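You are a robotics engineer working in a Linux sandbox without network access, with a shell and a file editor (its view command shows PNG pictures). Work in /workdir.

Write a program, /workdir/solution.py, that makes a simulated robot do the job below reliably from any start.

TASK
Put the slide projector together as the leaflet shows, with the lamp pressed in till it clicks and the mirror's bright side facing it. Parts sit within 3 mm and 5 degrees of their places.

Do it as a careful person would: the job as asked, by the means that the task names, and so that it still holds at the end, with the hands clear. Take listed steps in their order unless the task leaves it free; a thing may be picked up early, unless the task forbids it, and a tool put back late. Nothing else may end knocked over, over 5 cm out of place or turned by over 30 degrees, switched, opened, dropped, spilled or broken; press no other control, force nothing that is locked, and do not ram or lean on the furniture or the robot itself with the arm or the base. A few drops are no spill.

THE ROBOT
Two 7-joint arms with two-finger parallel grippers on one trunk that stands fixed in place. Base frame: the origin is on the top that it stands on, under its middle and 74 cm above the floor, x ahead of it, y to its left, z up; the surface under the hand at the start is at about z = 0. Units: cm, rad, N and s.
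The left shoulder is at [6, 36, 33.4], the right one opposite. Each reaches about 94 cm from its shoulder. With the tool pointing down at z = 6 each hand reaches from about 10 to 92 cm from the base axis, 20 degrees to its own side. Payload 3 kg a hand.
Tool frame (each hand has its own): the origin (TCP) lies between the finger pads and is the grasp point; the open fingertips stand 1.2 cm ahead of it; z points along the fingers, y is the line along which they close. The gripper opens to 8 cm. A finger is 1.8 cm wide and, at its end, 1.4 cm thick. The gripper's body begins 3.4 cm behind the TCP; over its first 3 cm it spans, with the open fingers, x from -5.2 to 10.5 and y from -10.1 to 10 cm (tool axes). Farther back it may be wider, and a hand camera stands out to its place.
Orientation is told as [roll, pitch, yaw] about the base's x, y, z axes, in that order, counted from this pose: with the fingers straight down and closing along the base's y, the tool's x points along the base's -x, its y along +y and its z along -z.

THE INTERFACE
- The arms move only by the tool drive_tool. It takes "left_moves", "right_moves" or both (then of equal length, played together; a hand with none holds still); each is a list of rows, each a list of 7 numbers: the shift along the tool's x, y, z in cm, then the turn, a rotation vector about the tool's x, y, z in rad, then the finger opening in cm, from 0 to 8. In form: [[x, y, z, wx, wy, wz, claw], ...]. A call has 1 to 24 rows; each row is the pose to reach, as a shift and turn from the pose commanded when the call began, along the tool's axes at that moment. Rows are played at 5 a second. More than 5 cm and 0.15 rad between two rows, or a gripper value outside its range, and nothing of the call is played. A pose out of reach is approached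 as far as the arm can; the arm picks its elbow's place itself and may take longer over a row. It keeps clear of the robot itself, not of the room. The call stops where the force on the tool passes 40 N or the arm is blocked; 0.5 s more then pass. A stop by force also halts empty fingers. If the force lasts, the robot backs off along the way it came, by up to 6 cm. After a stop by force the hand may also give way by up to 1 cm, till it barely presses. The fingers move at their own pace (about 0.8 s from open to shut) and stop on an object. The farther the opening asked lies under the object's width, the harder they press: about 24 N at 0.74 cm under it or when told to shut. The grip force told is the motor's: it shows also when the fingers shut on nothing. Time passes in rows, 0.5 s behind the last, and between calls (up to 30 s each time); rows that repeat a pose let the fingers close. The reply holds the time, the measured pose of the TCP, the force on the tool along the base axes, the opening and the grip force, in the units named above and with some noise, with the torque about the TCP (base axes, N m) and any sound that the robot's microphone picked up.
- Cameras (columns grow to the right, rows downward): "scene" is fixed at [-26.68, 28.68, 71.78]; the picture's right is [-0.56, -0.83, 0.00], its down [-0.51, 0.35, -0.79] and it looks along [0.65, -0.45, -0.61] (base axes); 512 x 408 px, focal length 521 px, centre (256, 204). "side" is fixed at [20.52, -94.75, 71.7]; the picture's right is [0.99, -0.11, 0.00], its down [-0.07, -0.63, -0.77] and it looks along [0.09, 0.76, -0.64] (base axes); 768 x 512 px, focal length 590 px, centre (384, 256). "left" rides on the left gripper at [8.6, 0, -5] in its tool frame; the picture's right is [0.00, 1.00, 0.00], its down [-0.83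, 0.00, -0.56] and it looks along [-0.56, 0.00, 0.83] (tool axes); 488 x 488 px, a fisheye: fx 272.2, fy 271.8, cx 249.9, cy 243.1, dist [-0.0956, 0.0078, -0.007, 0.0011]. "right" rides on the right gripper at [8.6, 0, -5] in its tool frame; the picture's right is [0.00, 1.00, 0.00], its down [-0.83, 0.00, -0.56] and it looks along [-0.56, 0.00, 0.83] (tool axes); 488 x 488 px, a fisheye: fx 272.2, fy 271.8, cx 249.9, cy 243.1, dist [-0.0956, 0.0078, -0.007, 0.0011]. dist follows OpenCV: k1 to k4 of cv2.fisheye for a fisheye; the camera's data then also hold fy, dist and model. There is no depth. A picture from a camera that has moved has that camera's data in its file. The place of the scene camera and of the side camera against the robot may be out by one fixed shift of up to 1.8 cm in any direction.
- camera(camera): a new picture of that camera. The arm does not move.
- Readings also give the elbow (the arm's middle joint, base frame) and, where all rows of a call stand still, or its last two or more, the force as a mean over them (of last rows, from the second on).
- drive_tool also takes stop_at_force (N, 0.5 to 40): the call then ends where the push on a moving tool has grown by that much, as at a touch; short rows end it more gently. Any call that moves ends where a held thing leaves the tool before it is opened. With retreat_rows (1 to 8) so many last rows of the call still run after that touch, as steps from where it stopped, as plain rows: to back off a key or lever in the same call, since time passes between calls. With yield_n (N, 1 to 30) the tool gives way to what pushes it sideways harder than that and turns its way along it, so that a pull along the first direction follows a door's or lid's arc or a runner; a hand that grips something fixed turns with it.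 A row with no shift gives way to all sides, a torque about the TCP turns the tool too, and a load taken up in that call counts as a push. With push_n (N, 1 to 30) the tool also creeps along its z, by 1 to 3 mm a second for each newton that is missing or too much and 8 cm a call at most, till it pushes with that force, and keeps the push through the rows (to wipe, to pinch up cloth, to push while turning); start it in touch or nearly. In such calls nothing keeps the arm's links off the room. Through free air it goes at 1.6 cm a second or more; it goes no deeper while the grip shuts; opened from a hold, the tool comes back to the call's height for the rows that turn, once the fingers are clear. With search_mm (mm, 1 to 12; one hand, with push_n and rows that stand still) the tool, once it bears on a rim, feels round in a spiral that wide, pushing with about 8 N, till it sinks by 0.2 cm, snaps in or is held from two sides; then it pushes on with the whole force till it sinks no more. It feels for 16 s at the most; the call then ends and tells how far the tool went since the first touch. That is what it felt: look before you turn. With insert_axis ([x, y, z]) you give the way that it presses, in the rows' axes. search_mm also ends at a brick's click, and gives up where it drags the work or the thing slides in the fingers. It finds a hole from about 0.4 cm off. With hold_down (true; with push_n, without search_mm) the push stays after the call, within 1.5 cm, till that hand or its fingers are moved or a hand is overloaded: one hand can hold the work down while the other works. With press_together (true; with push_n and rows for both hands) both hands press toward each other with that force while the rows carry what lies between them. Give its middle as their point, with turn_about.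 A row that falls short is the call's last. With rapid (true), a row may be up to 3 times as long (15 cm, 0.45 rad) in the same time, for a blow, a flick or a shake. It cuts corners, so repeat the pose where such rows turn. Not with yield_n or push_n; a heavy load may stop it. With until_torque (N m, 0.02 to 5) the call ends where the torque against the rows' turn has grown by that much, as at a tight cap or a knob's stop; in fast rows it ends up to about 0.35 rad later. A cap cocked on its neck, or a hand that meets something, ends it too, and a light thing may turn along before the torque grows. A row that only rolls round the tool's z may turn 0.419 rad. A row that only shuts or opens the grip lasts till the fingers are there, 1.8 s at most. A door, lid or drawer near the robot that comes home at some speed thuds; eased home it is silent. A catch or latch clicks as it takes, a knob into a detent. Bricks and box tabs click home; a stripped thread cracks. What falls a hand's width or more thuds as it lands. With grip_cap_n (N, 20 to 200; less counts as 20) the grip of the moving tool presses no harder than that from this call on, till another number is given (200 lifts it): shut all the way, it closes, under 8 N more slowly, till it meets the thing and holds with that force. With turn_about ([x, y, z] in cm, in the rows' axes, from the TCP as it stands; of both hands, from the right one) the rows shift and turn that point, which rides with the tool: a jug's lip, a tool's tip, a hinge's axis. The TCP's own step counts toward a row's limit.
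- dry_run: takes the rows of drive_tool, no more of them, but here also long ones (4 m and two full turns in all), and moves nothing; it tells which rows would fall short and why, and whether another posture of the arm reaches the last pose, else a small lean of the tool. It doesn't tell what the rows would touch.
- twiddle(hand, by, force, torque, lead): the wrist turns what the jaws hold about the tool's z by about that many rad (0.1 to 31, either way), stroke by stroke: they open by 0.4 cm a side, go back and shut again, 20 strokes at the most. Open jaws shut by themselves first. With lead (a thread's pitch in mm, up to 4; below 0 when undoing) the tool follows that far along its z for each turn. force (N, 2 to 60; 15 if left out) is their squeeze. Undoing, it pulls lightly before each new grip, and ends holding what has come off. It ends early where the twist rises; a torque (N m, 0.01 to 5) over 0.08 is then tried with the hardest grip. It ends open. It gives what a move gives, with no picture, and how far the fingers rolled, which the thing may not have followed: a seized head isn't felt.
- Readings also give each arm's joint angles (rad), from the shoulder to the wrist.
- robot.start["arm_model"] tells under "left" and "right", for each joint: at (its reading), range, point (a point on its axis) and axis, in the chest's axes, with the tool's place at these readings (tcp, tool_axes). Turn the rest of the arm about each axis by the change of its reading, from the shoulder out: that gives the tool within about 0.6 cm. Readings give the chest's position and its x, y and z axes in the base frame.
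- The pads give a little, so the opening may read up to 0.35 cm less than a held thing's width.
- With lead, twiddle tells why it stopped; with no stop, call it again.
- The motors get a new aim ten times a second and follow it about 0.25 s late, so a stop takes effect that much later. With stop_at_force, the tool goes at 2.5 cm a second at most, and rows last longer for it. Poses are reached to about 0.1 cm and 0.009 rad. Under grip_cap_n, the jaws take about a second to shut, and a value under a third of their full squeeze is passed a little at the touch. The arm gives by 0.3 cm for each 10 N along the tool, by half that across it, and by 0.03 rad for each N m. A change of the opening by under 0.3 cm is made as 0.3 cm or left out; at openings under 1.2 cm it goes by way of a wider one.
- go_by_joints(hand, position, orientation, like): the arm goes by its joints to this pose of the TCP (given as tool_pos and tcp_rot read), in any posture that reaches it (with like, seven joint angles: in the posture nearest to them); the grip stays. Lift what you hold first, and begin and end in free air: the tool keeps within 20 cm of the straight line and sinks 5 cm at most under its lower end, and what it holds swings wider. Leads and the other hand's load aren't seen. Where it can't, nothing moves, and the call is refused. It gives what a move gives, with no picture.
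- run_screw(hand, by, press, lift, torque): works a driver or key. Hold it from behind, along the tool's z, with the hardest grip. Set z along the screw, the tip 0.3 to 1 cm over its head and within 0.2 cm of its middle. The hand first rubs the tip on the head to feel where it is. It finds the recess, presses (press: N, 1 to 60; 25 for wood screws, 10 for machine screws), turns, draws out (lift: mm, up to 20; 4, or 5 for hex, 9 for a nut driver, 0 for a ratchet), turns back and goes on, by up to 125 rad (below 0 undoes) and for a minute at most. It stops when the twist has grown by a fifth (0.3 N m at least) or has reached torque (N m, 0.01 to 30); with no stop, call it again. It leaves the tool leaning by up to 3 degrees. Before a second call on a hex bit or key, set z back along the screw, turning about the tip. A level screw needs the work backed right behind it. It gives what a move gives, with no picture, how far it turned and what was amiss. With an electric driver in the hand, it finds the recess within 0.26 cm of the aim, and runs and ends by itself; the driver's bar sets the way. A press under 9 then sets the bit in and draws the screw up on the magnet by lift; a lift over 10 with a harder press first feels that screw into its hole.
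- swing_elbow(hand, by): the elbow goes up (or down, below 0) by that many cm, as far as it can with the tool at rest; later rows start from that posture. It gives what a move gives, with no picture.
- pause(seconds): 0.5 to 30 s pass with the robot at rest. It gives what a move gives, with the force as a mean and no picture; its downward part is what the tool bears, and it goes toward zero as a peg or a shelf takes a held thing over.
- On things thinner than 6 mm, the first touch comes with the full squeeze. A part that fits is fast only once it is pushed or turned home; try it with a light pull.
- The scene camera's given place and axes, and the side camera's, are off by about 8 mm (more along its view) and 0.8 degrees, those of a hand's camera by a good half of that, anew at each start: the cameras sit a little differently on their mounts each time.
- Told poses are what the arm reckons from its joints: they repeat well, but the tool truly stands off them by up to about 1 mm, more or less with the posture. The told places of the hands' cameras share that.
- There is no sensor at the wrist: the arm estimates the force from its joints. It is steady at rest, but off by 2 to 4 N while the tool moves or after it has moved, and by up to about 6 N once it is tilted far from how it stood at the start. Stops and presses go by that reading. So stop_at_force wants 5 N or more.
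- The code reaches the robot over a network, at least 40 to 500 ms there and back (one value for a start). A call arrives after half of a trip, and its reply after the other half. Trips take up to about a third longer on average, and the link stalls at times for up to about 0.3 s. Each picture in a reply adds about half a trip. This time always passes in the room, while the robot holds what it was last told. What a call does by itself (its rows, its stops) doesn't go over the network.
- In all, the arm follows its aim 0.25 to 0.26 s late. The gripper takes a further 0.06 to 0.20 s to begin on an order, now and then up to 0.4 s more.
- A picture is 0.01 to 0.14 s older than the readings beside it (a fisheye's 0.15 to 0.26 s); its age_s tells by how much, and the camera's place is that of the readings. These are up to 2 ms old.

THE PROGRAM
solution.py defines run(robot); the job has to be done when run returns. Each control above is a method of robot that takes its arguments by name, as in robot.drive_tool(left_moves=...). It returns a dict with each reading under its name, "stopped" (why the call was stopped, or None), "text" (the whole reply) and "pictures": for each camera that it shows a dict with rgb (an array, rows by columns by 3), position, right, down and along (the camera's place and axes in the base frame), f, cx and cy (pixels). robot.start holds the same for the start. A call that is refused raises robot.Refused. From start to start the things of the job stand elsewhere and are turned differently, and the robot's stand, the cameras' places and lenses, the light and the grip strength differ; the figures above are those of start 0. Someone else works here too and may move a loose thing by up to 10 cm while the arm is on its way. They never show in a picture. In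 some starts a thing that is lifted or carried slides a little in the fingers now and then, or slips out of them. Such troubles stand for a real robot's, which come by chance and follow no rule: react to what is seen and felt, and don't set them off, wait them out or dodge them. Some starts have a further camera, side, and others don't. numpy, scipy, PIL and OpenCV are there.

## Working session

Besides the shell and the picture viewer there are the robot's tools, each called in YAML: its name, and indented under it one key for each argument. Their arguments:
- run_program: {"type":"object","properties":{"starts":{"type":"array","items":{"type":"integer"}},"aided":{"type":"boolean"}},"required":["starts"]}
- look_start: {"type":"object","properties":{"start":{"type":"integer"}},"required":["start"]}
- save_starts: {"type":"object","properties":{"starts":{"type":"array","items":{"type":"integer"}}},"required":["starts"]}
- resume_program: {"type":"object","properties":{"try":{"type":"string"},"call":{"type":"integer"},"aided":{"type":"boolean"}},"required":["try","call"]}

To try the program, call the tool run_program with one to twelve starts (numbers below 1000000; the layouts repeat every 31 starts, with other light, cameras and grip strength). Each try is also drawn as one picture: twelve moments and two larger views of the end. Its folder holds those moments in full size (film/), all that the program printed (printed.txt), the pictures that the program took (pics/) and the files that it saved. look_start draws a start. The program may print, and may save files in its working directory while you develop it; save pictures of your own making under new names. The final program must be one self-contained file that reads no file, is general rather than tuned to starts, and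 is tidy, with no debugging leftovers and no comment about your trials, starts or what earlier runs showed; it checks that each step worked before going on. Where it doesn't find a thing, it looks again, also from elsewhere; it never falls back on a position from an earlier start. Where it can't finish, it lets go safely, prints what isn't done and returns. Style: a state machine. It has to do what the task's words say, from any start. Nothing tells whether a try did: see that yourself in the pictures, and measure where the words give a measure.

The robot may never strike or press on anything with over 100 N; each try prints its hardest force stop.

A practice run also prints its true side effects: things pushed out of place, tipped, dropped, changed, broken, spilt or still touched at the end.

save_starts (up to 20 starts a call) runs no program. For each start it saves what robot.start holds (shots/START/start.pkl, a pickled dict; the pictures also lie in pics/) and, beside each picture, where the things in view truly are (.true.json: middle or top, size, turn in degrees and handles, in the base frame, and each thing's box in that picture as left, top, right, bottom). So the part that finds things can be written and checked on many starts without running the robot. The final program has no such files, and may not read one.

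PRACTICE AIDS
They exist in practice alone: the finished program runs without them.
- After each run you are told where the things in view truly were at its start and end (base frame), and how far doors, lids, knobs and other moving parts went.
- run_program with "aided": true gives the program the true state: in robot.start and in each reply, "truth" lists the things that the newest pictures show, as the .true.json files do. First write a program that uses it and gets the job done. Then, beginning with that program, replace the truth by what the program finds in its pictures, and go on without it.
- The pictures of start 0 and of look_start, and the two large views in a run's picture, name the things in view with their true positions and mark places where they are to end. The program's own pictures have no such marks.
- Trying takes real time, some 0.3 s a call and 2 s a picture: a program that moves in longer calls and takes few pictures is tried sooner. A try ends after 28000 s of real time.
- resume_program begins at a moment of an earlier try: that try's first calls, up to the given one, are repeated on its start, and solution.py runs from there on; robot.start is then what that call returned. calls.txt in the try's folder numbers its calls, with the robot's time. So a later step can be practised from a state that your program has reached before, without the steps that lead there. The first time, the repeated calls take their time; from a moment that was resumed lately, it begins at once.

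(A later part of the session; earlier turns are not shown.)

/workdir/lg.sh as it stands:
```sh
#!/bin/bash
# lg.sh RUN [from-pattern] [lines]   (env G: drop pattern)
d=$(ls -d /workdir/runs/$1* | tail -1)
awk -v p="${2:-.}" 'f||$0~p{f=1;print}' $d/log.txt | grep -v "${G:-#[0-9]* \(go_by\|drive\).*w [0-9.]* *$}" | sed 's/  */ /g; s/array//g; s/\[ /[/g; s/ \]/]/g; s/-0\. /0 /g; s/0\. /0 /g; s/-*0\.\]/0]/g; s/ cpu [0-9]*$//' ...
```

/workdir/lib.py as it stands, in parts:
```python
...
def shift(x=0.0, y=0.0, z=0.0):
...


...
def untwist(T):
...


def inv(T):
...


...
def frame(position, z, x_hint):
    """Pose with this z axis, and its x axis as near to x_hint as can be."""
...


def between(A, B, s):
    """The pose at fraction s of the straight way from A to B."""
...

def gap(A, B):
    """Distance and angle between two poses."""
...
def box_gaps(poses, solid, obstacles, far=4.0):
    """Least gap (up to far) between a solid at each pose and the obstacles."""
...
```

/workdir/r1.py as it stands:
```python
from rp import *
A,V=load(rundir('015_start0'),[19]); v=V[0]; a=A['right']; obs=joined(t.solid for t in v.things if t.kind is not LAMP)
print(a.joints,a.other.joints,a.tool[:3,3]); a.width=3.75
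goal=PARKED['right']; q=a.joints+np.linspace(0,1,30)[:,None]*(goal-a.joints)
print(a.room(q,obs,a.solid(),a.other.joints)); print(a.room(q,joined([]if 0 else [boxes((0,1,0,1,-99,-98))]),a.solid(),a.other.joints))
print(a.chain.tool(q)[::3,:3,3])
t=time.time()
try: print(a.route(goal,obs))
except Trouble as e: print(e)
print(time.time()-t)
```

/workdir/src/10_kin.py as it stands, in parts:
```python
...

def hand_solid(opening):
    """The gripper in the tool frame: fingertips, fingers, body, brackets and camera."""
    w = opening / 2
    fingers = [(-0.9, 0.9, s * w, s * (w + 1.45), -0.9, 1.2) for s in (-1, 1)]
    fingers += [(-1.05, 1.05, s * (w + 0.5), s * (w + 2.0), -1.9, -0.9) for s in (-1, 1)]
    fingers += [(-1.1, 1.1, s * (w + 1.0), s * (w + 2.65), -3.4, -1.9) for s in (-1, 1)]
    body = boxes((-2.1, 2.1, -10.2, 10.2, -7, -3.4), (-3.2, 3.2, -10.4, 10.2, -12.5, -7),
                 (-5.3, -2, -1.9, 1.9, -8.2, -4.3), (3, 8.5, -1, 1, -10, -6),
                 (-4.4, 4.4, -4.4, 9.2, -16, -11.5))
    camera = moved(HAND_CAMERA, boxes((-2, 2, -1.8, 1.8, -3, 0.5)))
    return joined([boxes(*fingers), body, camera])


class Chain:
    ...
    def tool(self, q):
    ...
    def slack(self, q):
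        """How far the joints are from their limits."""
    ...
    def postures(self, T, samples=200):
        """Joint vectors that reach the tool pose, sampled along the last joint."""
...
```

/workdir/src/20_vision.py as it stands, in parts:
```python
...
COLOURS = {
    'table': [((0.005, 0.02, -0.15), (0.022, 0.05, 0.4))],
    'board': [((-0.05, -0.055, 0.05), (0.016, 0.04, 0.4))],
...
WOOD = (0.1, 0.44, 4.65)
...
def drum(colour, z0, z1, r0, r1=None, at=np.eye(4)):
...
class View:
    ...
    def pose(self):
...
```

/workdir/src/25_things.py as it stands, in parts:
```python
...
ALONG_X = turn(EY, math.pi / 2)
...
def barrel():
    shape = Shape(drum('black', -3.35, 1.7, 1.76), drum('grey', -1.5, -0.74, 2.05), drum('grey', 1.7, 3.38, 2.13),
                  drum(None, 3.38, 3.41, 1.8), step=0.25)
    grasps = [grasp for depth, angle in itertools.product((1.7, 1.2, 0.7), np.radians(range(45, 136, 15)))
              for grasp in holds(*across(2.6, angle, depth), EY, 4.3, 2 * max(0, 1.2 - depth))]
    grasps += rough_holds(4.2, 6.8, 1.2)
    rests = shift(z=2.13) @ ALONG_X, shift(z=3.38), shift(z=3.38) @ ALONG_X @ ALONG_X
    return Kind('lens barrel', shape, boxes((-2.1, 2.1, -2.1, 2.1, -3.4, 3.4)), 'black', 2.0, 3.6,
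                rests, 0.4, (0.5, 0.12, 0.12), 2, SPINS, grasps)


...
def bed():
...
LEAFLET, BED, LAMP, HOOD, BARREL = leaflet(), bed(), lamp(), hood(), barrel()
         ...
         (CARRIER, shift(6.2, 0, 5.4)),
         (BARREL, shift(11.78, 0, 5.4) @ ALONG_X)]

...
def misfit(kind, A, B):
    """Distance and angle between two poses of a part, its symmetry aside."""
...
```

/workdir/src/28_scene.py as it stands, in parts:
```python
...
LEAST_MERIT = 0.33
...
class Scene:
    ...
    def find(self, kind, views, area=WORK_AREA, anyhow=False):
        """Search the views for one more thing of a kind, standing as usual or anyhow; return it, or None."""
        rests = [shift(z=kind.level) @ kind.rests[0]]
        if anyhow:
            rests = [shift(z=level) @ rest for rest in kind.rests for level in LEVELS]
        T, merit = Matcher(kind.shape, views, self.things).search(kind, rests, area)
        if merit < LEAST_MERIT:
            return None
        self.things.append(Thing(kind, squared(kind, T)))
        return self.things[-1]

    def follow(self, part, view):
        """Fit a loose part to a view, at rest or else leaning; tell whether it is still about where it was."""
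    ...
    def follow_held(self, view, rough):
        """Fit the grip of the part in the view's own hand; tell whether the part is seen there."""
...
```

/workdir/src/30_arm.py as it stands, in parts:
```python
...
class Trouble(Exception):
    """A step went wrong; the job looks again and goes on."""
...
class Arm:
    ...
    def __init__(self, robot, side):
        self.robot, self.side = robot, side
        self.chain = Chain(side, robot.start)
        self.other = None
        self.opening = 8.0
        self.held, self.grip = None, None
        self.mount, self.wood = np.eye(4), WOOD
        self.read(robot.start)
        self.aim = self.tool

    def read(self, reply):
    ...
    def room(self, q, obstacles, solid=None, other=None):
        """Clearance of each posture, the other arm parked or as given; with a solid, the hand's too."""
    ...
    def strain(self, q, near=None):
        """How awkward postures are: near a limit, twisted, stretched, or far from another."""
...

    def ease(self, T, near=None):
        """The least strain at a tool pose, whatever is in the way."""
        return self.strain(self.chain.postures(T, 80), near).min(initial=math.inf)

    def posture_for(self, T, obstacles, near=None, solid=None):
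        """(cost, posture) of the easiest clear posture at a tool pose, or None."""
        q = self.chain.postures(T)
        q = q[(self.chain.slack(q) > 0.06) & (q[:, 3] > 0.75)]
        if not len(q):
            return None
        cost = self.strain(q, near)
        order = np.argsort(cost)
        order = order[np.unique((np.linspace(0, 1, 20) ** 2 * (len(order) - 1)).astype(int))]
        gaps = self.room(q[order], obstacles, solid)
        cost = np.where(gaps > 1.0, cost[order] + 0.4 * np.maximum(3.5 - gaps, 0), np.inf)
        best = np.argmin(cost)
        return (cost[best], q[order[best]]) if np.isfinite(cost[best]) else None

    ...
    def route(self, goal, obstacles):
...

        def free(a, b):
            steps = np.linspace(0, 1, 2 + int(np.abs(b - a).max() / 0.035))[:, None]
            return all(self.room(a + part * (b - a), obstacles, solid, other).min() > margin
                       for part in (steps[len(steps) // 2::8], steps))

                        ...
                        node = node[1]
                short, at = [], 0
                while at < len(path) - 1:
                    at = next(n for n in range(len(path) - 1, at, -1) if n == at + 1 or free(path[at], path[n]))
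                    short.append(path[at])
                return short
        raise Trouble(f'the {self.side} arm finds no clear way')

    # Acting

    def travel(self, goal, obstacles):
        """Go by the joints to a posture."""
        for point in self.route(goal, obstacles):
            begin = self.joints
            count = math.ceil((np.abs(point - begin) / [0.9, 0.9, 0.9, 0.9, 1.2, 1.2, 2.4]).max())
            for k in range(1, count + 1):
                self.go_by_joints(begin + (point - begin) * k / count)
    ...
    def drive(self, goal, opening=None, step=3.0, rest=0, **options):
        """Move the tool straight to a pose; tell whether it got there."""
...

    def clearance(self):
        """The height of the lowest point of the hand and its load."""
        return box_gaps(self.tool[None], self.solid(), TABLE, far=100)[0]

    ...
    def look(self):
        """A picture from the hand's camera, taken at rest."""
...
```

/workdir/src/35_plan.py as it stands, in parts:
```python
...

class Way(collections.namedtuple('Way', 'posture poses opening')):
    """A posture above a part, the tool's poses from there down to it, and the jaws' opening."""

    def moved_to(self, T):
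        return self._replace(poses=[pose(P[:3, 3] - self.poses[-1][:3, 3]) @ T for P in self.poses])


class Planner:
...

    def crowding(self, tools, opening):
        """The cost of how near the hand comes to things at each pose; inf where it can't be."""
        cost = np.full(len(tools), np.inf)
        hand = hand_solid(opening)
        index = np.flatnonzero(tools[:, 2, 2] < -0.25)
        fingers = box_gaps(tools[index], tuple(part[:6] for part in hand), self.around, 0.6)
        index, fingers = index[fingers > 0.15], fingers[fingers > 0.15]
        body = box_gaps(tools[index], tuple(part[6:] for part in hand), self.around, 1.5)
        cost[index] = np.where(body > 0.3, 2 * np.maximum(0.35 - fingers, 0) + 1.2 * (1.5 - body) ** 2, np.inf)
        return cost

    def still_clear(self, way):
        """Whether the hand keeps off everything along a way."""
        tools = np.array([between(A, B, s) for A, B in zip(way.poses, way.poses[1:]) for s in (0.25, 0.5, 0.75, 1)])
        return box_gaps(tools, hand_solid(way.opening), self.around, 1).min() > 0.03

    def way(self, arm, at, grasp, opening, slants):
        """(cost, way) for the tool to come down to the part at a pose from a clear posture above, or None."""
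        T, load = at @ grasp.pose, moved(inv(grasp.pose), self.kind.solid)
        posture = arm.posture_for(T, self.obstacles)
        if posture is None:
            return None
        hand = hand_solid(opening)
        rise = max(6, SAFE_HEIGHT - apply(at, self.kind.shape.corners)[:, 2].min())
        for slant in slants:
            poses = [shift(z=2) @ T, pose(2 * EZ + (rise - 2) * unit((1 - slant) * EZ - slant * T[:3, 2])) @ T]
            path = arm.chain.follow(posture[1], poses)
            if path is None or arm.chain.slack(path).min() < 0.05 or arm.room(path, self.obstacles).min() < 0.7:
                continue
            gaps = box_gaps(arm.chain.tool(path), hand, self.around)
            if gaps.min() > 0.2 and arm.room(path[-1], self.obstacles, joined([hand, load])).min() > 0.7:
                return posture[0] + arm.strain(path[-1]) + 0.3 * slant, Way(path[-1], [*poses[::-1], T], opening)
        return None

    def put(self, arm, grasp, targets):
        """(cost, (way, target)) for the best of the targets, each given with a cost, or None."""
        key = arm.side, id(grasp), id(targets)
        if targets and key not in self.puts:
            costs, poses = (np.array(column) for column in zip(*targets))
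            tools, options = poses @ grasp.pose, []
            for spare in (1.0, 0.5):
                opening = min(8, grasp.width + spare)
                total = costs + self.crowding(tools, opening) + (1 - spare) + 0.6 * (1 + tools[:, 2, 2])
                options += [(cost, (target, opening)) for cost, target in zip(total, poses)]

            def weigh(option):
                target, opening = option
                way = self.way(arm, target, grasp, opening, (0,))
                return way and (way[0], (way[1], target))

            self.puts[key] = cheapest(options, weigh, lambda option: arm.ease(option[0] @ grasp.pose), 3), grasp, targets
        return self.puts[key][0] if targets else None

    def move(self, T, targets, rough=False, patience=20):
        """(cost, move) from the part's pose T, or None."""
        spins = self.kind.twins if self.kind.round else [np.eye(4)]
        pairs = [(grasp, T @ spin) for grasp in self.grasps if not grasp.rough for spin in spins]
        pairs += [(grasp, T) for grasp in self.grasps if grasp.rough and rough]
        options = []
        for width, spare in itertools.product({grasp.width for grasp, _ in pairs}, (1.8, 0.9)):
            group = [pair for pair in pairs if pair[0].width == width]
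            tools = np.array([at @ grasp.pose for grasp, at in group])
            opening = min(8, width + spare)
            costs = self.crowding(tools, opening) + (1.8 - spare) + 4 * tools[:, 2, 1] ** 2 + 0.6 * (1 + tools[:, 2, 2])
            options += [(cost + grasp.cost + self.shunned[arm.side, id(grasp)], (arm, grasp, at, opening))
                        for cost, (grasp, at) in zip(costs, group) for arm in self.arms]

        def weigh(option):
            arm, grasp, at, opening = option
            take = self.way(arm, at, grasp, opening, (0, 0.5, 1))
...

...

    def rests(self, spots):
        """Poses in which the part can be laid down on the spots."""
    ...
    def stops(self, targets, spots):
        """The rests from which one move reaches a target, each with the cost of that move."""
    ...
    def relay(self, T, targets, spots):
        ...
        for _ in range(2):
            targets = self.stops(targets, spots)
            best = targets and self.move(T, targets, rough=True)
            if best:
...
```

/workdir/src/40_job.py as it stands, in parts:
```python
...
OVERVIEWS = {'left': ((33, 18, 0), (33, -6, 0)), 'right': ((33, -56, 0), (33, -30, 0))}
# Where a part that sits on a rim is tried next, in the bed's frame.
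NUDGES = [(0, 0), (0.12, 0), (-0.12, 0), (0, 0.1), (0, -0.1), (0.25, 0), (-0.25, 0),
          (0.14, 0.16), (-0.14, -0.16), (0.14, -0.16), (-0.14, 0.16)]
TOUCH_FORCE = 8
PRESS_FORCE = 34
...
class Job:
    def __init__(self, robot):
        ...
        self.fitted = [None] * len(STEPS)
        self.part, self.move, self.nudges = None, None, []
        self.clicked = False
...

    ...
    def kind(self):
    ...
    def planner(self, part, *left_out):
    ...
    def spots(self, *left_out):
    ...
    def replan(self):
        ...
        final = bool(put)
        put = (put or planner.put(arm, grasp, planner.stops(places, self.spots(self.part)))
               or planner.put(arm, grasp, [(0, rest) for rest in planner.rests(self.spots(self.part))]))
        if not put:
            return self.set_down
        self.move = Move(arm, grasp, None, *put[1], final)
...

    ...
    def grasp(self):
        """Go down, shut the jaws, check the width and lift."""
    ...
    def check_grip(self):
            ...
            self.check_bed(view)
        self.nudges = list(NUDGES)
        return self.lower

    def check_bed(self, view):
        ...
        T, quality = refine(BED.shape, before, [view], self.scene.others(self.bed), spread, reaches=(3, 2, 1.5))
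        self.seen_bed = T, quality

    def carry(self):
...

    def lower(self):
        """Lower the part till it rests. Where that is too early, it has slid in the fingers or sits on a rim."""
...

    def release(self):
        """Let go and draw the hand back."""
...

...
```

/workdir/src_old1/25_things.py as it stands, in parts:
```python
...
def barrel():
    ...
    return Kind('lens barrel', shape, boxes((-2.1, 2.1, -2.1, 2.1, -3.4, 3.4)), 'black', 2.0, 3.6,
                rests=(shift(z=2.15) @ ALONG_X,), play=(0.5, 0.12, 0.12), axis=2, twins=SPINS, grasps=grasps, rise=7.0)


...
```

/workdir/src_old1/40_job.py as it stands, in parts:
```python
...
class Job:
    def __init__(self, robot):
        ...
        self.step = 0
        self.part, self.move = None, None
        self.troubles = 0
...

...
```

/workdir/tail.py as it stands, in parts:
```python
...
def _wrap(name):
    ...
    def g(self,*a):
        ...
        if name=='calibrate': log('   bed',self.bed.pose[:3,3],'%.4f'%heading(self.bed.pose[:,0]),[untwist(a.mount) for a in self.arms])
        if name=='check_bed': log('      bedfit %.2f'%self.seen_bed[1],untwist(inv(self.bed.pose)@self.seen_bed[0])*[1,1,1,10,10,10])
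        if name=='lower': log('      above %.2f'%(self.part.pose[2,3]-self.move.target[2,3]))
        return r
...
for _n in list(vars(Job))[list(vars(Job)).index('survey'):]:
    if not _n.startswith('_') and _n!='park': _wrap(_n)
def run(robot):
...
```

```bash
cd /workdir && cp -r src src_old2 && python - <<'E'
import re
def sub(f,a,b,n=1):
    s=open(f).read(); assert s.count(a)>=1,(f,a); open(f,'w').write(s.replace(a,b) if n==0 else s.replace(a,b,n))
f='src/10_kin.py'
sub(f,'''def hand_solid(opening):
    """The gripper in the tool frame: fingertips, fingers, body, brackets and camera."""
    w = opening / 2
    fingers = [(-0.9, 0.9, s * w, s * (w + 1.45), -0.9, 1.2) for s in (-1, 1)]
    fingers += [(-1.05, 1.05, s * (w + 0.5), s * (w + 2.0), -1.9, -0.9) for s in (-1, 1)]
    fingers += [(-1.1, 1.1, s * (w + 1.0), s * (w + 2.65), -3.4, -1.9) for s in (-1, 1)]
''','''def hand_solid(*openings):
    """The gripper in the tool frame: fingers that sweep through the openings, body, brackets and camera."""
    inner, outer = min(openings) / 2, max(openings) / 2
    fingers = [(-x, x, s * (inner + y0), s * (outer + y1), z0, z1) for s in (-1, 1) for x, y0, y1, z0, z1 in
               ((0.9, 0, 1.45, -0.9, 1.2), (1.05, 0.5, 2.0, -1.9, -0.9), (1.1, 1.0, 2.65, -3.4, -1.9))]
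''')
f='src/20_vision.py'
sub(f,"'table': [((0.005, 0.02, -0.15), (0.022, 0.05, 0.4))],","'table': [((0.005, 0.02, -0.15), (0.022, 0.05, 0.4)), ((0.01, 0.06, -1.0), (0.035, 0.07, 0.35))],")
f='src/25_things.py'
sub(f,'''drum('black', -3.35, 1.7, 1.76), drum('grey', -1.5, -0.74, 2.05), drum('grey', 1.7, 3.38, 2.13),
                  drum(None, 3.38, 3.41, 1.8), step=0.25)''','''drum('black', -3.3, 1.65, 1.8), drum('grey', -1.5, -0.76, 2.05), drum('grey', 1.65, 3.38, 2.15),
                  drum('black', 3.38, 3.41, 1.78), step=0.25)''')
sub(f,"shift(z=2.13) @ ALONG_X","shift(z=2.15) @ ALONG_X")
sub(f,"shift(11.78,","shift(11.85,")
f='src/28_scene.py'
sub(f,'''        if merit < LEAST_MERIT:
            return False
        part.pose, arm.grip = T, inv(arm.tool) @ T
''','''        if merit < 0.65 * LEAST_MERIT:
            return False
        if part.kind.round:
            T = frame(T[:3, 3], T[:3, 2], part.pose[:3, 0])
        part.pose, arm.grip = T, inv(arm.tool) @ T
''')
f='src/30_arm.py'
sub(f,'''        self.mount, self.wood = np.eye(4), WOOD
''','''        self.mount, self.wood = np.eye(4), WOOD
        self.random = np.random.default_rng(0)
''')
sub(f,'''    def ease(self, T, near=None):
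        """The least strain at a tool pose, whatever is in the way."""
        return self.strain(self.chain.postures(T, 80), near).min(initial=math.inf)
''','''    def trespass(self, T):
        """The cost of reaching over to the other arm's side."""
        return 0.06 * max(0, -np.sign(self.chain.shoulder[1]) * T[1, 3] - 10)

    def ease(self, T, near=None):
        """The least cost of a tool pose, whatever is in the way."""
        return self.strain(self.chain.postures(T, 80), near).min(initial=math.inf) + self.trespass(T)
''')
sub(f,"        cost = self.strain(q, near)\n","        cost = self.strain(q, near) + self.trespass(T)\n")
s=open(f).read()
a=s.index('        def free(a, b):'); b=s.index('    # Acting')
s=s[:a]+'''        def reach(a, b):
            """How far the arm gets from one posture toward another."""
            steps = np.linspace(a, b, 2 + int(np.abs(b - a).max() / 0.035))
            for first in range(0, len(steps), 16):
                blocked = np.flatnonzero(self.room(steps[first:first + 16], obstacles, solid, other) <= margin)
                if len(blocked):
                    return steps[max(0, first + blocked[0] - 3)]
            return b

        def free(a, b):
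            return reach(a, b) is b

        if free(self.joints, goal):
            return [goal]
        for rise, points in itertools.product((3, 6, 10, 16), ([ends.mean(0)], ends)):
            lifted = [self.chain.follow(q, [shift(z=rise) @ self.chain.tool(q)]) for q in points]
            if all(path is not None and self.chain.slack(path[-1]) > 0.05 for path in lifted):
                path = [self.joints, *(path[-1] for path in lifted), goal]
                if all(map(free, path, path[1:])):
                    return path[1:]
        path, short, at = self.detour(goal, reach), [], 0
        while at < len(path) - 1:
            at = next(n for n in range(len(path) - 1, at, -1) if n == at + 1 or free(path[at], path[n]))
            short.append(path[at])
        return short

    def detour(self, goal, reach):
        """Way points found by two random trees that grow toward each other."""
        trees = [[[self.joints]], [[goal]]]
        for k in range(1000):
            aim = self.joints + self.random.uniform() * (goal - self.joints)
            aim = aim + min(1, 0.15 + k / 300) * (self.random.normal(size=7) + [0, -1, 0, 0, 0, 0.5, 0])
            aim = np.clip(aim, self.chain.low + 0.1, self.chain.high - 0.1)
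            for tree in trees[::1 if k % 2 else -1]:
                branch = min(tree, key=lambda branch: np.linalg.norm(branch[-1] - aim))
                aim = reach(branch[-1], aim)
                tree.append([*branch, aim])
            if trees[0][-1][-1] is trees[1][-1][-1]:
                return trees[0][-1] + trees[1][-1][-2::-1]
        raise Trouble(f'the {self.side} arm finds no clear way')

'''+s[b:]
s=s.replace('''    def clearance(self):''','''    def feel_down(self):
        """Press the load down, feeling round for its seat."""
        self.drive(self.aim, rest=1, push_n=14, search_mm=4, insert_axis=(-self.aim[2, :3]).tolist())
        self.aim = self.tool

    def clearance(self):''')
open(f,'w').write(s)
f='src/35_plan.py'
sub(f,'''class Way(collections.namedtuple('Way', 'posture poses opening')):
    """A posture above a part, the tool's poses from there down to it, and the jaws' opening."""''','''class Way(collections.namedtuple('Way', 'posture poses opening hand')):
    """A posture above a part, the tool's poses from there down to it, the jaws' opening and the room they take."""''')
sub(f,'''    def crowding(self, tools, opening):
        """The cost of how near the hand comes to things at each pose; inf where it can't be."""
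        cost = np.full(len(tools), np.inf)
        hand = hand_solid(opening)
''','''    def crowding(self, tools, hand):
        """The cost of how near the hand comes to things at each pose; inf where it can't be."""
        cost = np.full(len(tools), np.inf)
''')
sub(f,"box_gaps(tools, hand_solid(way.opening), self.around, 1)","box_gaps(tools, way.hand, self.around, 1)")
sub(f,"        hand = hand_solid(opening)\n        rise","        hand = hand_solid(grasp.width, opening)\n        rise")
sub(f,"Way(path[-1], [*poses[::-1], T], opening)","Way(path[-1], [*poses[::-1], T], opening, hand)")
sub(f,"total = costs + self.crowding(tools, opening) + (1 - spare)","total = costs + self.crowding(tools, hand_solid(grasp.width, opening)) + (1 - spare)")
sub(f,"costs = self.crowding(tools, opening) + (1.8 - spare) + 4 * tools[:, 2, 1] ** 2 + 0.6 * (1 + tools[:, 2, 2])","costs = self.crowding(tools, hand_solid(width, opening)) + (1.8 - spare)\n            costs += 4 * tools[:, 2, 1] ** 2 + 0.6 * (1 + tools[:, 2, 2])")
sub(f,"best = targets and self.move(T, targets, rough=True)","nearer = [(cost + 0.015 * gap(T, rest)[0], rest) for cost, rest in targets]\n            best = nearer and self.move(T, nearer, rough=True)")
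f='src/40_job.py'
s=open(f).read()
a=s.index('# Where a part that sits on a rim'); b=s.index('TOUCH_FORCE = 8')
s=s[:a]+s[b:]
s=s.replace("self.part, self.move, self.nudges = None, None, []","self.part, self.move = None, None")
a=s.index("        put = (put or planner.put(arm, grasp, planner.stops"); b=s.index("        if not put:\n            return self.set_down")
s=s[:a]+'''        spots = self.spots(self.part)
        spun = lambda targets: [(cost, T @ twin) for cost, T in targets for twin in self.part.kind.twins]
        put = (put or planner.put(arm, grasp, spun(planner.stops(places, spots)))
               or planner.put(arm, grasp, spun((0, rest) for rest in planner.rests(spots))))
'''+s[b:]
s=s.replace('''        self.nudges = list(NUDGES)
''','')
s=s.replace('''        self.seen_bed = T, quality
''','''        self.seen_bed = T, quality, before
        if quality > 0.3:
            self.bed.pose = between(before, T, 0.5)
            self.move = self.move._replace(target=self.bed.pose @ inv(before) @ self.move.target)
''')
a=s.index("    def lower(self):"); b=s.index("    def release(self):")
s=s[:a]+'''    def seated(self):
        """Whether the held part has come down as far as it should."""
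        return self.part.pose[2, 3] - self.move.target[2, 3] < (0.55 if self.part.kind is LAMP else 0.25)

    def lower(self):
        """Lower the part till it rests."""
        arm = self.move.arm
        contact = self.move.target @ inv(arm.grip)
        arm.drive(shift(z=arm.tool[2, 3] - contact[2, 3]) @ contact, step=0.5)
        arm.drive(shift(z=-0.6) @ contact, step=0.4, stop_at_force=TOUCH_FORCE)
        self.clicked = self.part.kind is LAMP and 'snap' in arm.heard
        if arm.width < 0.2:
            raise Trouble('it has slipped out of the fingers')
        return self.release if self.seated() or not self.move.final else self.feel

    def feel(self):
        """The part rests too early: either it has slid in the fingers, or it sits on a rim beside its seat."""
        arm = self.move.arm
        self.scene.follow_held(arm.look(), False)
        aside = np.linalg.norm((self.part.pose - self.move.target)[:2, 3])
        if aside > 0.4 or misfit(self.part.kind, self.part.pose, self.move.target)[1] > 0.1:
            raise Trouble('it has shifted in the fingers')
        if not self.seated():
            arm.feel_down()
            self.clicked = self.part.kind is LAMP and 'snap' in arm.heard
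        if not self.seated():
            raise Trouble('it does not go in')
        return self.release

'''+s[b:]
open(f,'w').write(s)
s=open('tail.py').read()
s=s.replace("untwist(inv(self.bed.pose)@self.seen_bed[0])","untwist(inv(self.seen_bed[2])@self.seen_bed[0])").replace("if name=='lower':","if name in('lower','feel'):").replace("and _n!='park'","and _n not in('park','seated')")
open('tail.py','w').write(s)
E
./mk.sh tail.py; OMP_NUM_THREADS=1 python r1.py | tail -4; OMP_NUM_THREADS=1 python p1.py "range(0,6)"
```

```text
 [ 49.736 -56.168  50.047]
 [ 42.345 -62.165  49.147]]
[array([ 1.391, -0.331, -0.024,  2.557,  0.006,  1.513, -0.973]), array([ 0.35, -0.7 , -0.8 ,  2.1 , -0.45,  1.55, -0.4 ])]
0.7859785556793213
0 lamp: none | relay 3.3 l w3.2 a101c t14 p12 [52. 12.] (6s);  heat f: 4.0 l w5.6 a 17c t17 p17 (1s);  hood: 6.7 r w7.0 a 32b t32 p32 (0s);  slide : 4.6 l w5.6 a 34c t34 p34 (0s);  lens b: 5.9 r w4.3 a 75b t11 p21 (0s)
1 lamp: 3.1 r w2.5 a 68c t 1 p68 (0s);  hood: 2.1 r w7.0 a  0b t 1 p 0 (0s);  lens b: 3.5 l w4.3 a 90c t 1 p15 (1s)
2 lamp: none | relay 5.2 r w3.8 a 88b t 4 p 3 [58.  7.] (5s);  hood: 3.7 r w7.0 a  0b t 1 p 0 (0s);  lens b: none | relay 5.8 l w4.5 a 68c t18 p23 [58.  7.] (8s)
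3 lamp: none | relay 4.2 r w2.8 a 97c t11 p10 [ 58. -71.] (5s);  hood: 3.7 r w7.0 a  0b t 5 p 0 (0s);  lens b: none | relay 8.1 l w6.8 a 89c t15 p15 [58. 17.] (8s)
4 lamp: none | relay NONE (8s);  hood: 3.7 l w7.0 a 17c t17 p17 (0s);  lens b: none | relay 4.6 r w4.5 a132c t35 p42 [ 58. -59.] (5s)
5 lamp: none | relay 2.8 r w2.8 a 85b t14 p 5 [ 56. -71.] (5s);  hood: 3.7 r w7.0 a  0b t 5 p 0 (0s);  lens b: none | relay 3.2 r w4.2 a120c t32 p31 [ 58. -59.] (7s)
```

run_program:
  starts: [0,1,2,3,5,7]
  aided: true

```text
start 0: the program ran to its end; ended at 900 s after 535 calls; force stops 0; side effects: none; picture: runs/017_start0/film.png
truly, at the start (base frame, cm): lamp mirror middle [34.5, 12.5, 4.3], turned -85.0 degrees; condenser lens middle [35.2, 4.6, 4.3], turned -85.0 degrees; heat filter middle [25.6, 11.7, 4.3], turned -85.0 degrees; condenser lens middle [26.3, 3.7, 4.3], turned -85.0 degrees; slide carrier middle [17.3, 2.9, 4.3], turned -85.0 degrees; lens barrel middle [34.7, -40.3, 2.9], turned 0.0 degrees; lamp hood middle [39.7, -53.9, 5.8], turned -161.0 degrees; projector lamp middle [43.3, 9.4, 1.3], turned -129.0 degrees; projector leaflet middle [55.5, -21.5, 13.3], turned -91.0 degrees; projector hood board middle [28.6, -47.5, 1.7], turned -91.0 degrees; projector glass board middle [25.9, 7.7, 1.1], turned -85.0 degrees; projector bed middle [28.7, -20.0, 2.9], turned -90.0 degrees
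truly, at the end (base frame, cm): lamp mirror middle [28.7, -7.8, 5.9], turned -90.0 degrees; condenser lens middle [28.6, -22.2, 5.9], turned -90.0 degrees; heat filter middle [28.6, -18.7, 5.9], turned -90.0 degrees; condenser lens middle [28.7, -15.2, 5.9], turned -90.0 degrees; slide carrier middle [28.7, -26.2, 5.9], turned -90.0 degrees; lens barrel middle [28.7, -32.0, 5.6], turned -90.0 degrees; lamp hood middle [28.7, -15.2, 7.5], turned -90.0 degrees; projector lamp middle [28.7, -11.4, 5.8], turned -42.0 degrees
truly, parts that move: record player platter turns from 0 (shut) to 360 (open) degrees: -0 at the start, -0 to -0 on the way, -0 at the end
lamp: fitted
mirror: fitted
condenser: fitted
condenser: fitted
heat filter: fitted
hood: it hung badly and was laid down
hood: it hung badly and was laid down
hood: it hung badly and was laid down
hood: it hung badly and was laid down
hood: it hung badly and was laid down
hood: it hung badly and was laid down
hood: it hung badly and was laid down
hood: it hung badly and was laid down
hood: it hung badly and was laid down
hood: it hung badly and was laid down
hood: it lies otherwise than planned for
hood: fitted
slide carrier: fitted
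lens barrel: fitted
The projector is assembled.

start 1: the program ran to its end; ended at 608 s after 321 calls; force stops 0; side effects: none; picture: runs/017_start1/film.png
truly, at the start (base frame, cm): lamp mirror middle [41.8, 17.5, 4.3], turned -88.0 degrees; condenser lens middle [42.0, 9.5, 4.3], turned -88.0 degrees; heat filter middle [32.8, 17.2, 4.3], turned -88.0 degrees; condenser lens middle [33.0, 9.2, 4.3], turned -88.0 degrees; slide carrier middle [24.1, 8.9, 4.3], turned -88.0 degrees; lens barrel middle [26.9, -36.5, 2.9], turned 102.0 degrees; lamp hood middle [42.0, -50.5, 5.8], turned 169.0 degrees; projector lamp middle [17.5, 7.2, 2.0], turned -176.0 degrees; projector leaflet middle [60.4, -14.3, 13.3], turned -92.0 degrees; projector glass board middle [32.9, 13.2, 1.1], turned -88.0 degrees; projector bed middle [33.7, -15.0, 2.9], turned -90.0 degrees; projector hood board middle [31.2, -44.2, 1.7], turned -92.0 degrees
truly, at the end (base frame, cm): lamp mirror middle [33.7, -2.8, 5.9], turned -90.0 degrees; condenser lens middle [33.7, -10.2, 5.9], turned -90.0 degrees; heat filter middle [33.7, -13.7, 5.9], turned -90.0 degrees; condenser lens middle [33.7, -17.2, 5.9], turned -90.0 degrees; slide carrier middle [33.8, -21.2, 5.9], turned -90.0 degrees; lens barrel middle [33.7, -26.9, 5.4], turned -91.0 degrees; lamp hood middle [33.7, -10.1, 7.5], turned -90.0 degrees; projector lamp middle [33.7, -6.4, 5.8], turned 3.0 degrees
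truly, parts that move: record player platter turns from 0 (shut) to 360 (open) degrees: -0 at the start, -0 to -0 on the way, -0 at the end
lamp: fitted
mirror: fitted
condenser: fitted
condenser: fitted
heat filter: fitted
hood: fitted
slide carrier: fitted
lens barrel: the arm does not reach that grasp
lens barrel: the arm does not reach that grasp
lens barrel: fitted
The projector is assembled.

start 2: the program ran to its end; ended at 1226 s after 639 calls; force stops 0; side effects: none; picture: runs/017_start2/film.png
truly, at the start (base frame, cm): lamp mirror middle [40.0, 7.2, 4.3], turned -88.0 degrees; condenser lens middle [40.3, -0.8, 4.3], turned -88.0 degrees; heat filter middle [31.0, 6.8, 4.3], turned -88.0 degrees; condenser lens middle [31.3, -1.1, 4.3], turned -88.0 degrees; slide carrier middle [22.3, -1.5, 4.3], turned -88.0 degrees; lens barrel middle [19.2, -32.3, 2.1], turned 46.0 degrees; lamp hood middle [41.4, -65.9, 5.8], turned -60.0 degrees; projector lamp middle [17.0, 23.6, 1.3], turned -72.0 degrees; projector leaflet middle [60.0, -26.9, 13.3], turned -90.0 degrees; projector glass board middle [31.2, 2.8, 1.1], turned -88.0 degrees; projector bed middle [33.7, -25.0, 2.9], turned -90.0 degrees
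truly, at the end (base frame, cm): lamp mirror middle [33.7, -12.8, 5.9], turned -90.0 degrees; condenser lens middle [33.7, -27.2, 5.9], turned -90.0 degrees; heat filter middle [33.7, -23.7, 5.9], turned -90.0 degrees; condenser lens middle [33.7, -20.2, 5.9], turned -90.0 degrees; slide carrier middle [33.7, -31.2, 5.9], turned -90.0 degrees; lens barrel middle [59.0, -56.6, 2.2], turned -111.0 degrees; lamp hood middle [33.7, -20.2, 7.5], turned -90.0 degrees; projector lamp middle [33.7, -16.4, 5.8], turned -128.0 degrees
truly, parts that move: record player platter turns from 0 (shut) to 360 (open) degrees: -0 at the start, -0 to -0 on the way, -0 at the end
lamp: fitted
mirror: it lies otherwise than planned for
mirror: fitted
condenser: fitted
condenser: fitted
heat filter: fitted
hood: fitted
slide carrier: fitted
lens barrel: the arm does not reach that grasp
lens barrel: it hung badly and was laid down
lens barrel: it hung badly and was laid down
lens barrel: the lift was stopped
lens barrel: it hung badly and was laid down
lens barrel: it hung badly and was laid down
lens barrel: it hung badly and was laid down
lens barrel: it hung badly and was laid down
lens barrel: it hung badly and was laid down
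lens barrel: it hung badly and was laid down
lens barrel: it hung badly and was laid down
lens barrel: it hung badly and was laid down
lens barrel: it hung badly and was laid down
lens barrel: it hung badly and was laid down
lens barrel: it hung badly and was laid down
lens barrel: it hung badly and was laid down
Not done: lens barrel

start 3: the program ran to its end; ended at 901 s after 556 calls; force stops 0; side effects: none; picture: runs/017_start3/film.png
truly, at the start (base frame, cm): lamp mirror middle [42.7, 6.5, 4.3], turned -90.0 degrees; condenser lens middle [42.7, -1.5, 4.3], turned -90.0 degrees; heat filter middle [33.7, 6.5, 4.3], turned -90.0 degrees; condenser lens middle [33.7, -1.5, 4.3], turned -90.0 degrees; slide carrier middle [24.7, -1.5, 4.3], turned -90.0 degrees; lens barrel middle [20.4, -35.9, 2.1], turned -121.0 degrees; lamp hood middle [49.3, -53.9, 5.8], turned 168.0 degrees; projector lamp middle [30.1, 13.4, 1.3], turned 101.0 degrees; projector leaflet middle [61.6, -23.2, 13.3], turned -90.0 degrees; projector glass board middle [33.7, 2.5, 1.1], turned -90.0 degrees; projector bed middle [33.7, -25.0, 2.9], turned -90.0 degrees; projector hood board middle [33.4, -53.8, 1.7], turned -93.0 degrees
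truly, at the end (base frame, cm): lamp mirror middle [33.7, -12.8, 5.9], turned -90.0 degrees; condenser lens middle [33.7, -20.2, 5.9], turned -90.0 degrees; heat filter middle [33.7, -23.7, 5.9], turned -90.0 degrees; condenser lens middle [33.7, -27.2, 5.9], turned -90.0 degrees; slide carrier middle [24.7, -1.5, 4.3], turned -90.0 degrees; lens barrel middle [20.4, -35.9, 2.1], turned -121.0 degrees; lamp hood middle [58.1, -66.8, 5.1], turned -93.0 degrees; projector lamp middle [33.7, -16.4, 5.8], turned -18.0 degrees
truly, parts that move: record player platter turns from 0 (shut) to 360 (open) degrees: -0 at the start, -0 to -0 on the way, -0 at the end
lamp: fitted
mirror: it lies otherwise than planned for
mirror: fitted
condenser: fitted
condenser: fitted
heat filter: fitted
hood: it hung badly and was laid down
hood: it hung badly and was laid down
hood: it hung badly and was laid down
hood: it hung badly and was laid down
hood: it hung badly and was laid down
hood: it hung badly and was laid down
hood: it hung badly and was laid down
hood: it hung badly and was laid down
hood: it hung badly and was laid down
hood: it hung badly and was laid down
hood: it hung badly and was laid down
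hood: it hung badly and was laid down
hood: it hung badly and was laid down
hood: it hung badly and was laid down
hood: it hung badly and was laid down
hood: it hung badly and was laid down
Not done: hood, slide carrier, lens barrel

start 5: the program ran to its end; ended at 640 s after 390 calls; force stops 1, the hardest at 40 N; side effects: none; picture: runs/017_start5/film.png
truly, at the start (base frame, cm): lamp mirror middle [41.9, 6.5, 4.3], turned -88.0 degrees; condenser lens middle [42.1, -1.5, 4.3], turned -88.0 degrees; heat filter middle [32.9, 6.2, 4.3], turned -88.0 degrees; condenser lens middle [33.1, -1.8, 4.3], turned -88.0 degrees; slide carrier middle [24.2, -2.0, 4.3], turned -88.0 degrees; lens barrel middle [20.5, -58.4, 2.9], turned 119.0 degrees; lamp hood middle [46.5, -57.2, 5.8], turned -168.0 degrees; projector lamp middle [25.6, 12.0, 1.6], turned 128.0 degrees; projector bed middle [33.7, -25.0, 2.9], turned -90.0 degrees; projector hood board middle [31.2, -54.0, 1.7], turned -91.0 degrees; projector leaflet middle [61.2, -25.0, 13.3], turned -90.0 degrees; projector glass board middle [33.0, 2.2, 1.1], turned -88.0 degrees
truly, at the end (base frame, cm): lamp mirror middle [33.7, -12.8, 5.9], turned -90.0 degrees; condenser lens middle [33.7, -20.2, 5.9], turned -90.0 degrees; heat filter middle [33.7, -23.7, 5.9], turned -90.0 degrees; condenser lens middle [33.7, -27.2, 5.9], turned -90.0 degrees; slide carrier middle [33.6, -31.2, 5.9], turned -90.0 degrees; lens barrel middle [33.7, -36.9, 5.4], turned -90.0 degrees; lamp hood middle [33.8, -20.2, 7.5], turned -90.0 degrees; projector lamp middle [33.7, -16.4, 5.8], turned 2.0 degrees
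lamp: fitted
mirror: it lies otherwise than planned for
mirror: fitted
condenser: fitted
condenser: fitted
heat filter: fitted
hood: the jaws missed it
hood: it is no longer where it was
hood: fitted
slide carrier: fitted
lens barrel: the lift was stopped
lens barrel: fitted
The projector is assembled.

start 7: the program ran to its end; ended at 1038 s after 600 calls; force stops 0; side effects: none; picture: runs/017_start7/film.png
truly, at the start (base frame, cm): lamp mirror middle [42.7, 16.5, 4.3], turned -90.0 degrees; condenser lens middle [42.7, 8.5, 4.3], turned -90.0 degrees; heat filter middle [33.7, 16.5, 4.3], turned -90.0 degrees; condenser lens middle [33.7, 8.5, 4.3], turned -90.0 degrees; slide carrier middle [24.7, 8.5, 4.3], turned -90.0 degrees; lens barrel middle [44.2, -25.7, 2.1], turned 90.0 degrees; lamp hood middle [44.9, -54.0, 5.8], turned -15.0 degrees; projector lamp middle [48.3, 25.2, 1.3], turned 100.0 degrees; projector leaflet middle [60.1, -14.8, 13.3], turned -91.0 degrees; projector bed middle [33.7, -15.0, 2.9], turned -90.0 degrees; projector hood board middle [31.5, -47.0, 1.7], turned -97.0 degrees; projector glass board middle [33.7, 12.5, 1.1], turned -90.0 degrees
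truly, at the end (base frame, cm): lamp mirror middle [33.7, -2.8, 5.9], turned -90.0 degrees; condenser lens middle [33.7, -10.2, 5.9], turned -90.0 degrees; heat filter middle [33.7, -13.7, 5.9], turned -90.0 degrees; condenser lens middle [33.7, -17.2, 5.9], turned -90.0 degrees; slide carrier middle [33.7, -21.2, 5.9], turned -90.0 degrees; lens barrel middle [60.5, 27.2, 2.1], turned 180.0 degrees; lamp hood middle [33.6, -10.0, 7.5], turned -90.0 degrees; projector lamp middle [33.7, -6.4, 5.8], turned -65.0 degrees
truly, parts that move: record player platter turns from 0 (shut) to 360 (open) degrees: -0 at the start, -0 to -0 on the way, -0 at the end
lamp: fitted
mirror: fitted
condenser: fitted
condenser: fitted
heat filter: fitted
hood: the right arm was stopped on its way: stopped (right hand): the held thing left the tool; the commanded pose is now the measured one
hood: fitted
slide carrier: fitted
lens barrel: it does not go in
lens barrel: it has shifted in the fingers
lens barrel: it hung badly and was laid down
lens barrel: the lift was stopped
lens barrel: it does not go in
lens barrel: it does not go in
lens barrel: it is no longer where it was
lens barrel: it has shifted in the fingers
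lens barrel: it hung badly and was laid down
lens barrel: it does not go in
lens barrel: it does not go in
lens barrel: it hung badly and was laid down
lens barrel: it hung badly and was laid down
lens barrel: the lift was stopped
lens barrel: it hung badly and was laid down
lens barrel: it hung badly and was laid down
Not done: lens barrel
```

```bash
cd /workdir && ./lg.sh 017_start3 "choose hood" 48; echo ----; ./lg.sh 017_start0 "choose lens" 40
```

```text
choose hood
 move hood right final w 7.0 [2. 0 2.95] [0 0 -1.] take [47.59 -53.7 7.7] [-0.08 0 -1.] 8.0 put [33.67 -22.15 9.23] [0 0 -1.] 8
approach hood
 view 35
 follow hood True 0.54 0.41 [49.28 -54.06 4.58] tilt 0.08 moved 0.06 0.01
grasp hood
check_grip hood
 view 36
 held False 0.15 0.14 [0 0 0 0 0 0]
set_down hood
 #229 drive r t377 [58.01 -69.05 6.72] F [-2. 1. -1.] w 6.96 TOUCH 
TROUBLE it hung badly and was laid down
recover hood
choose hood
seek hood
 view 37
 search hood 0.64 (([59.08, -70.86, 3.87]), ([-0.55, 0.83, 0.01])) 1s
choose hood
 move hood right final w 7.0 [2. 0 2.95] [0 0 -1.] take [58.01 -69.19 6.83] [-0.01 0 -1.] 8.0 put [33.67 -22.15 9.23] [0 0 -1.] 8
approach hood
 view 38
 follow hood True 0.62 0.62 [59.1 -70.86 3.89] tilt 0.00 moved 0.02 0.01
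grasp hood
check_grip hood
 view 39
 held False 0.20 0.21 [0 0 0 0 0 0]
set_down hood
 #250 drive r t411 [58. -69.04 6.85] F [-1. 3. -2.] w 6.96 TOUCH 
TROUBLE it hung badly and was laid down
recover hood
choose hood
seek hood
 view 40
 search hood 0.58 (([59.04, -70.75, 3.88]), ([-0.55, 0.83, 0])) 1s
choose hood
 move hood right final w 7.0 [2. 0 2.95] [0 0 -1.] take [57.94 -69.08 6.83] [0 0 -1.] 8.0 put [33.67 -22.15 9.23] [0 0 -1.] 8
approach hood
 view 41
 follow hood True 0.61 0.62 [59.06 -70.74 3.9] tilt 0.00 moved 0.03 0.00
grasp hood
check_grip hood
 view 42
 held False 0.19 0.18 [0 0 0 0 0 0]
set_down hood
 #271 drive r t444 [58.06 -69.05 6.86] F [-1. 1. 0] w 6.96 TOUCH 
TROUBLE it hung badly and was laid down
recover hood
choose hood
----
choose lens barrel
 move lens barrel right final w 4.3 [-0.69 0 2.6] [0.97 0 -0.26] take [37.21 -40.19 3.54] [-0.24 -0.01 -0.97] 6.1 put [28.93 -34.41 5.98] [-0.48 0.26 -0.84] 5.3
approach lens barrel
 view 75
 follow lens barrel True 0.53 0.47 [34.65 -40.28 2.93] tilt 0.05 moved 0.12 0.04
grasp lens barrel
check_grip lens barrel
 view 76
 held True 0.35 0.35 [-0.12 -0.02 0.07 -0.01 0.02 0.02]
carry lens barrel
check_grip lens barrel
 view 77
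 held True 0.31 0.32 [0.05 0.09 -0.04 0 0.01 0]
check_bed lens barrel
 bedfit 0.63 [0.06 0.18 0 0 0 0]
lower lens barrel
 #516 drive r t872 [29.03 -34.47 6.2] F [1. -2. 1.] w 4.29 TOUCH 
 above 0.13
release lens barrel
inspect lens barrel
 view 78
 sits lens barrel False 0.37 0.50 [-0.01 0.12 0.13 0 0.01 0] [-0.17 0.16 0.07 0 0.09 0]
 view 79
 sits lens barrel True 0.45 0.52 [-0.02 0.04 0.18 0 0.01 0] 
advance lens barrel
review lens barrel
 view 80
 sits hood True 0.67 0.68 [0.05 0.02 0 0 0 0] 
 sits slide carrier True 0.61 0.64 [0 0.04 0 0 0 0] 
 sits lens barrel False 0.39 0.49 [-0.02 0.06 0.14 0 0.01 0] [-0.06 0.11 0.11 0 0.1 0]
 view 81
 sits lens barrel False 0.30 0.43 [0.01 0.04 0.08 0 0.01 0] [0.02 0.11 -0.05 0.01 0.11 0]
 view 82
 sits lens barrel True 0.54 0.56 [0.01 0.03 0.19 0 0.01 0] 
finish lens barrel
```

```bash
cd /workdir && R=0 S=1 python sv.py 017_start3 "[36,39,42]" 017_start0 "[78,80,81]"; ./lg.sh 017_start2 "choose lens" 50
```

```text
choose lens barrel
 move lens barrel left relay w 4.5 rough [-0.4 0.02 0.75] [0.97 -0.09 -0.21] take [19.59 -31.84 2.67] [-0.08 -0.21 -0.98] 6.3 put [57.46 7.46 2.55] [0.21 -0.09 -0.97] 5.5
approach lens barrel
 REFUSED go_by_joints it found no way there; nothing moved
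 REFUSED go_by_joints it found no way there; nothing moved
 REFUSED go_by_joints it found no way there; nothing moved
 REFUSED go_by_joints it found no way there; nothing moved
 view 42
 follow lens barrel True 0.47 0.45 [19.08 -32.39 2.14] tilt 0.00 moved 0.12 0.02
 dry left hand would fall short: row 2, 3 (row 2: the arm would meet the robot's body; short by 7.3 cm and 0.0 rad; no clear posture reaches the last pose from here; it does with the tool turned by [0
TROUBLE the arm does not reach that grasp
recover lens barrel
choose lens barrel
 move lens barrel left relay w 4.5 rough [-0.46 0.04 0.55] [0.92 -0.12 -0.38] take [19.43 -31.97 2.6] [-0.17 -0.35 -0.92] 6.3 put [57.58 7.31 2.61] [0.35 -0.18 -0.92] 5.5
approach lens barrel
 REFUSED go_by_joints it found no way there; nothing moved
 REFUSED go_by_joints it found no way there; nothing moved
 REFUSED go_by_joints it found no way there; nothing moved
 REFUSED go_by_joints it found no way there; nothing moved
 REFUSED go_by_joints it found no way there; nothing moved
 REFUSED go_by_joints it found no way there; nothing moved
 REFUSED go_by_joints it found no way there; nothing moved
 view 43
 follow lens barrel True 0.48 0.46 [19.04 -32.39 2.15] tilt 0.00 moved 0.03 0.00
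grasp lens barrel
check_grip lens barrel
 view 44
 held False 0.15 0.17 [0 0 0 0 0 0]
set_down lens barrel
 #297 drive l t544 [58. 6.89 2.93] F [0 -1. 0] w 3.5 TOUCH 
TROUBLE it hung badly and was laid down
recover lens barrel
choose lens barrel
seek lens barrel
 view 45
 search lens barrel 0.65 (([59.09, 7.39, 2.25]), ([-0.79, 0.61, 0.04])) 2s
choose lens barrel
 move lens barrel right final w 4.3 [-0.19 0 2.6] [0.97 0 -0.26] take [57.04 8.98 2.54] [0.17 -0.14 -0.98] 6.1 put [33.65 -39.5 5.59] [-0.25 0.26 -0.93] 5.3
approach lens barrel
 view 46
 follow lens barrel True 0.34 0.36 [59.04 7.51 2.15] tilt 0.00 moved 0.16 0.04
grasp lens barrel
check_grip lens barrel
 view 47
 held True 0.27 0.27 [0.05 0.01 -0.07 0 -0.01 0.01]
carry lens barrel
check_grip lens barrel
 view 48
 held False 0.20 0.20 [0 0 0 0 0 0]
set_down lens barrel
```

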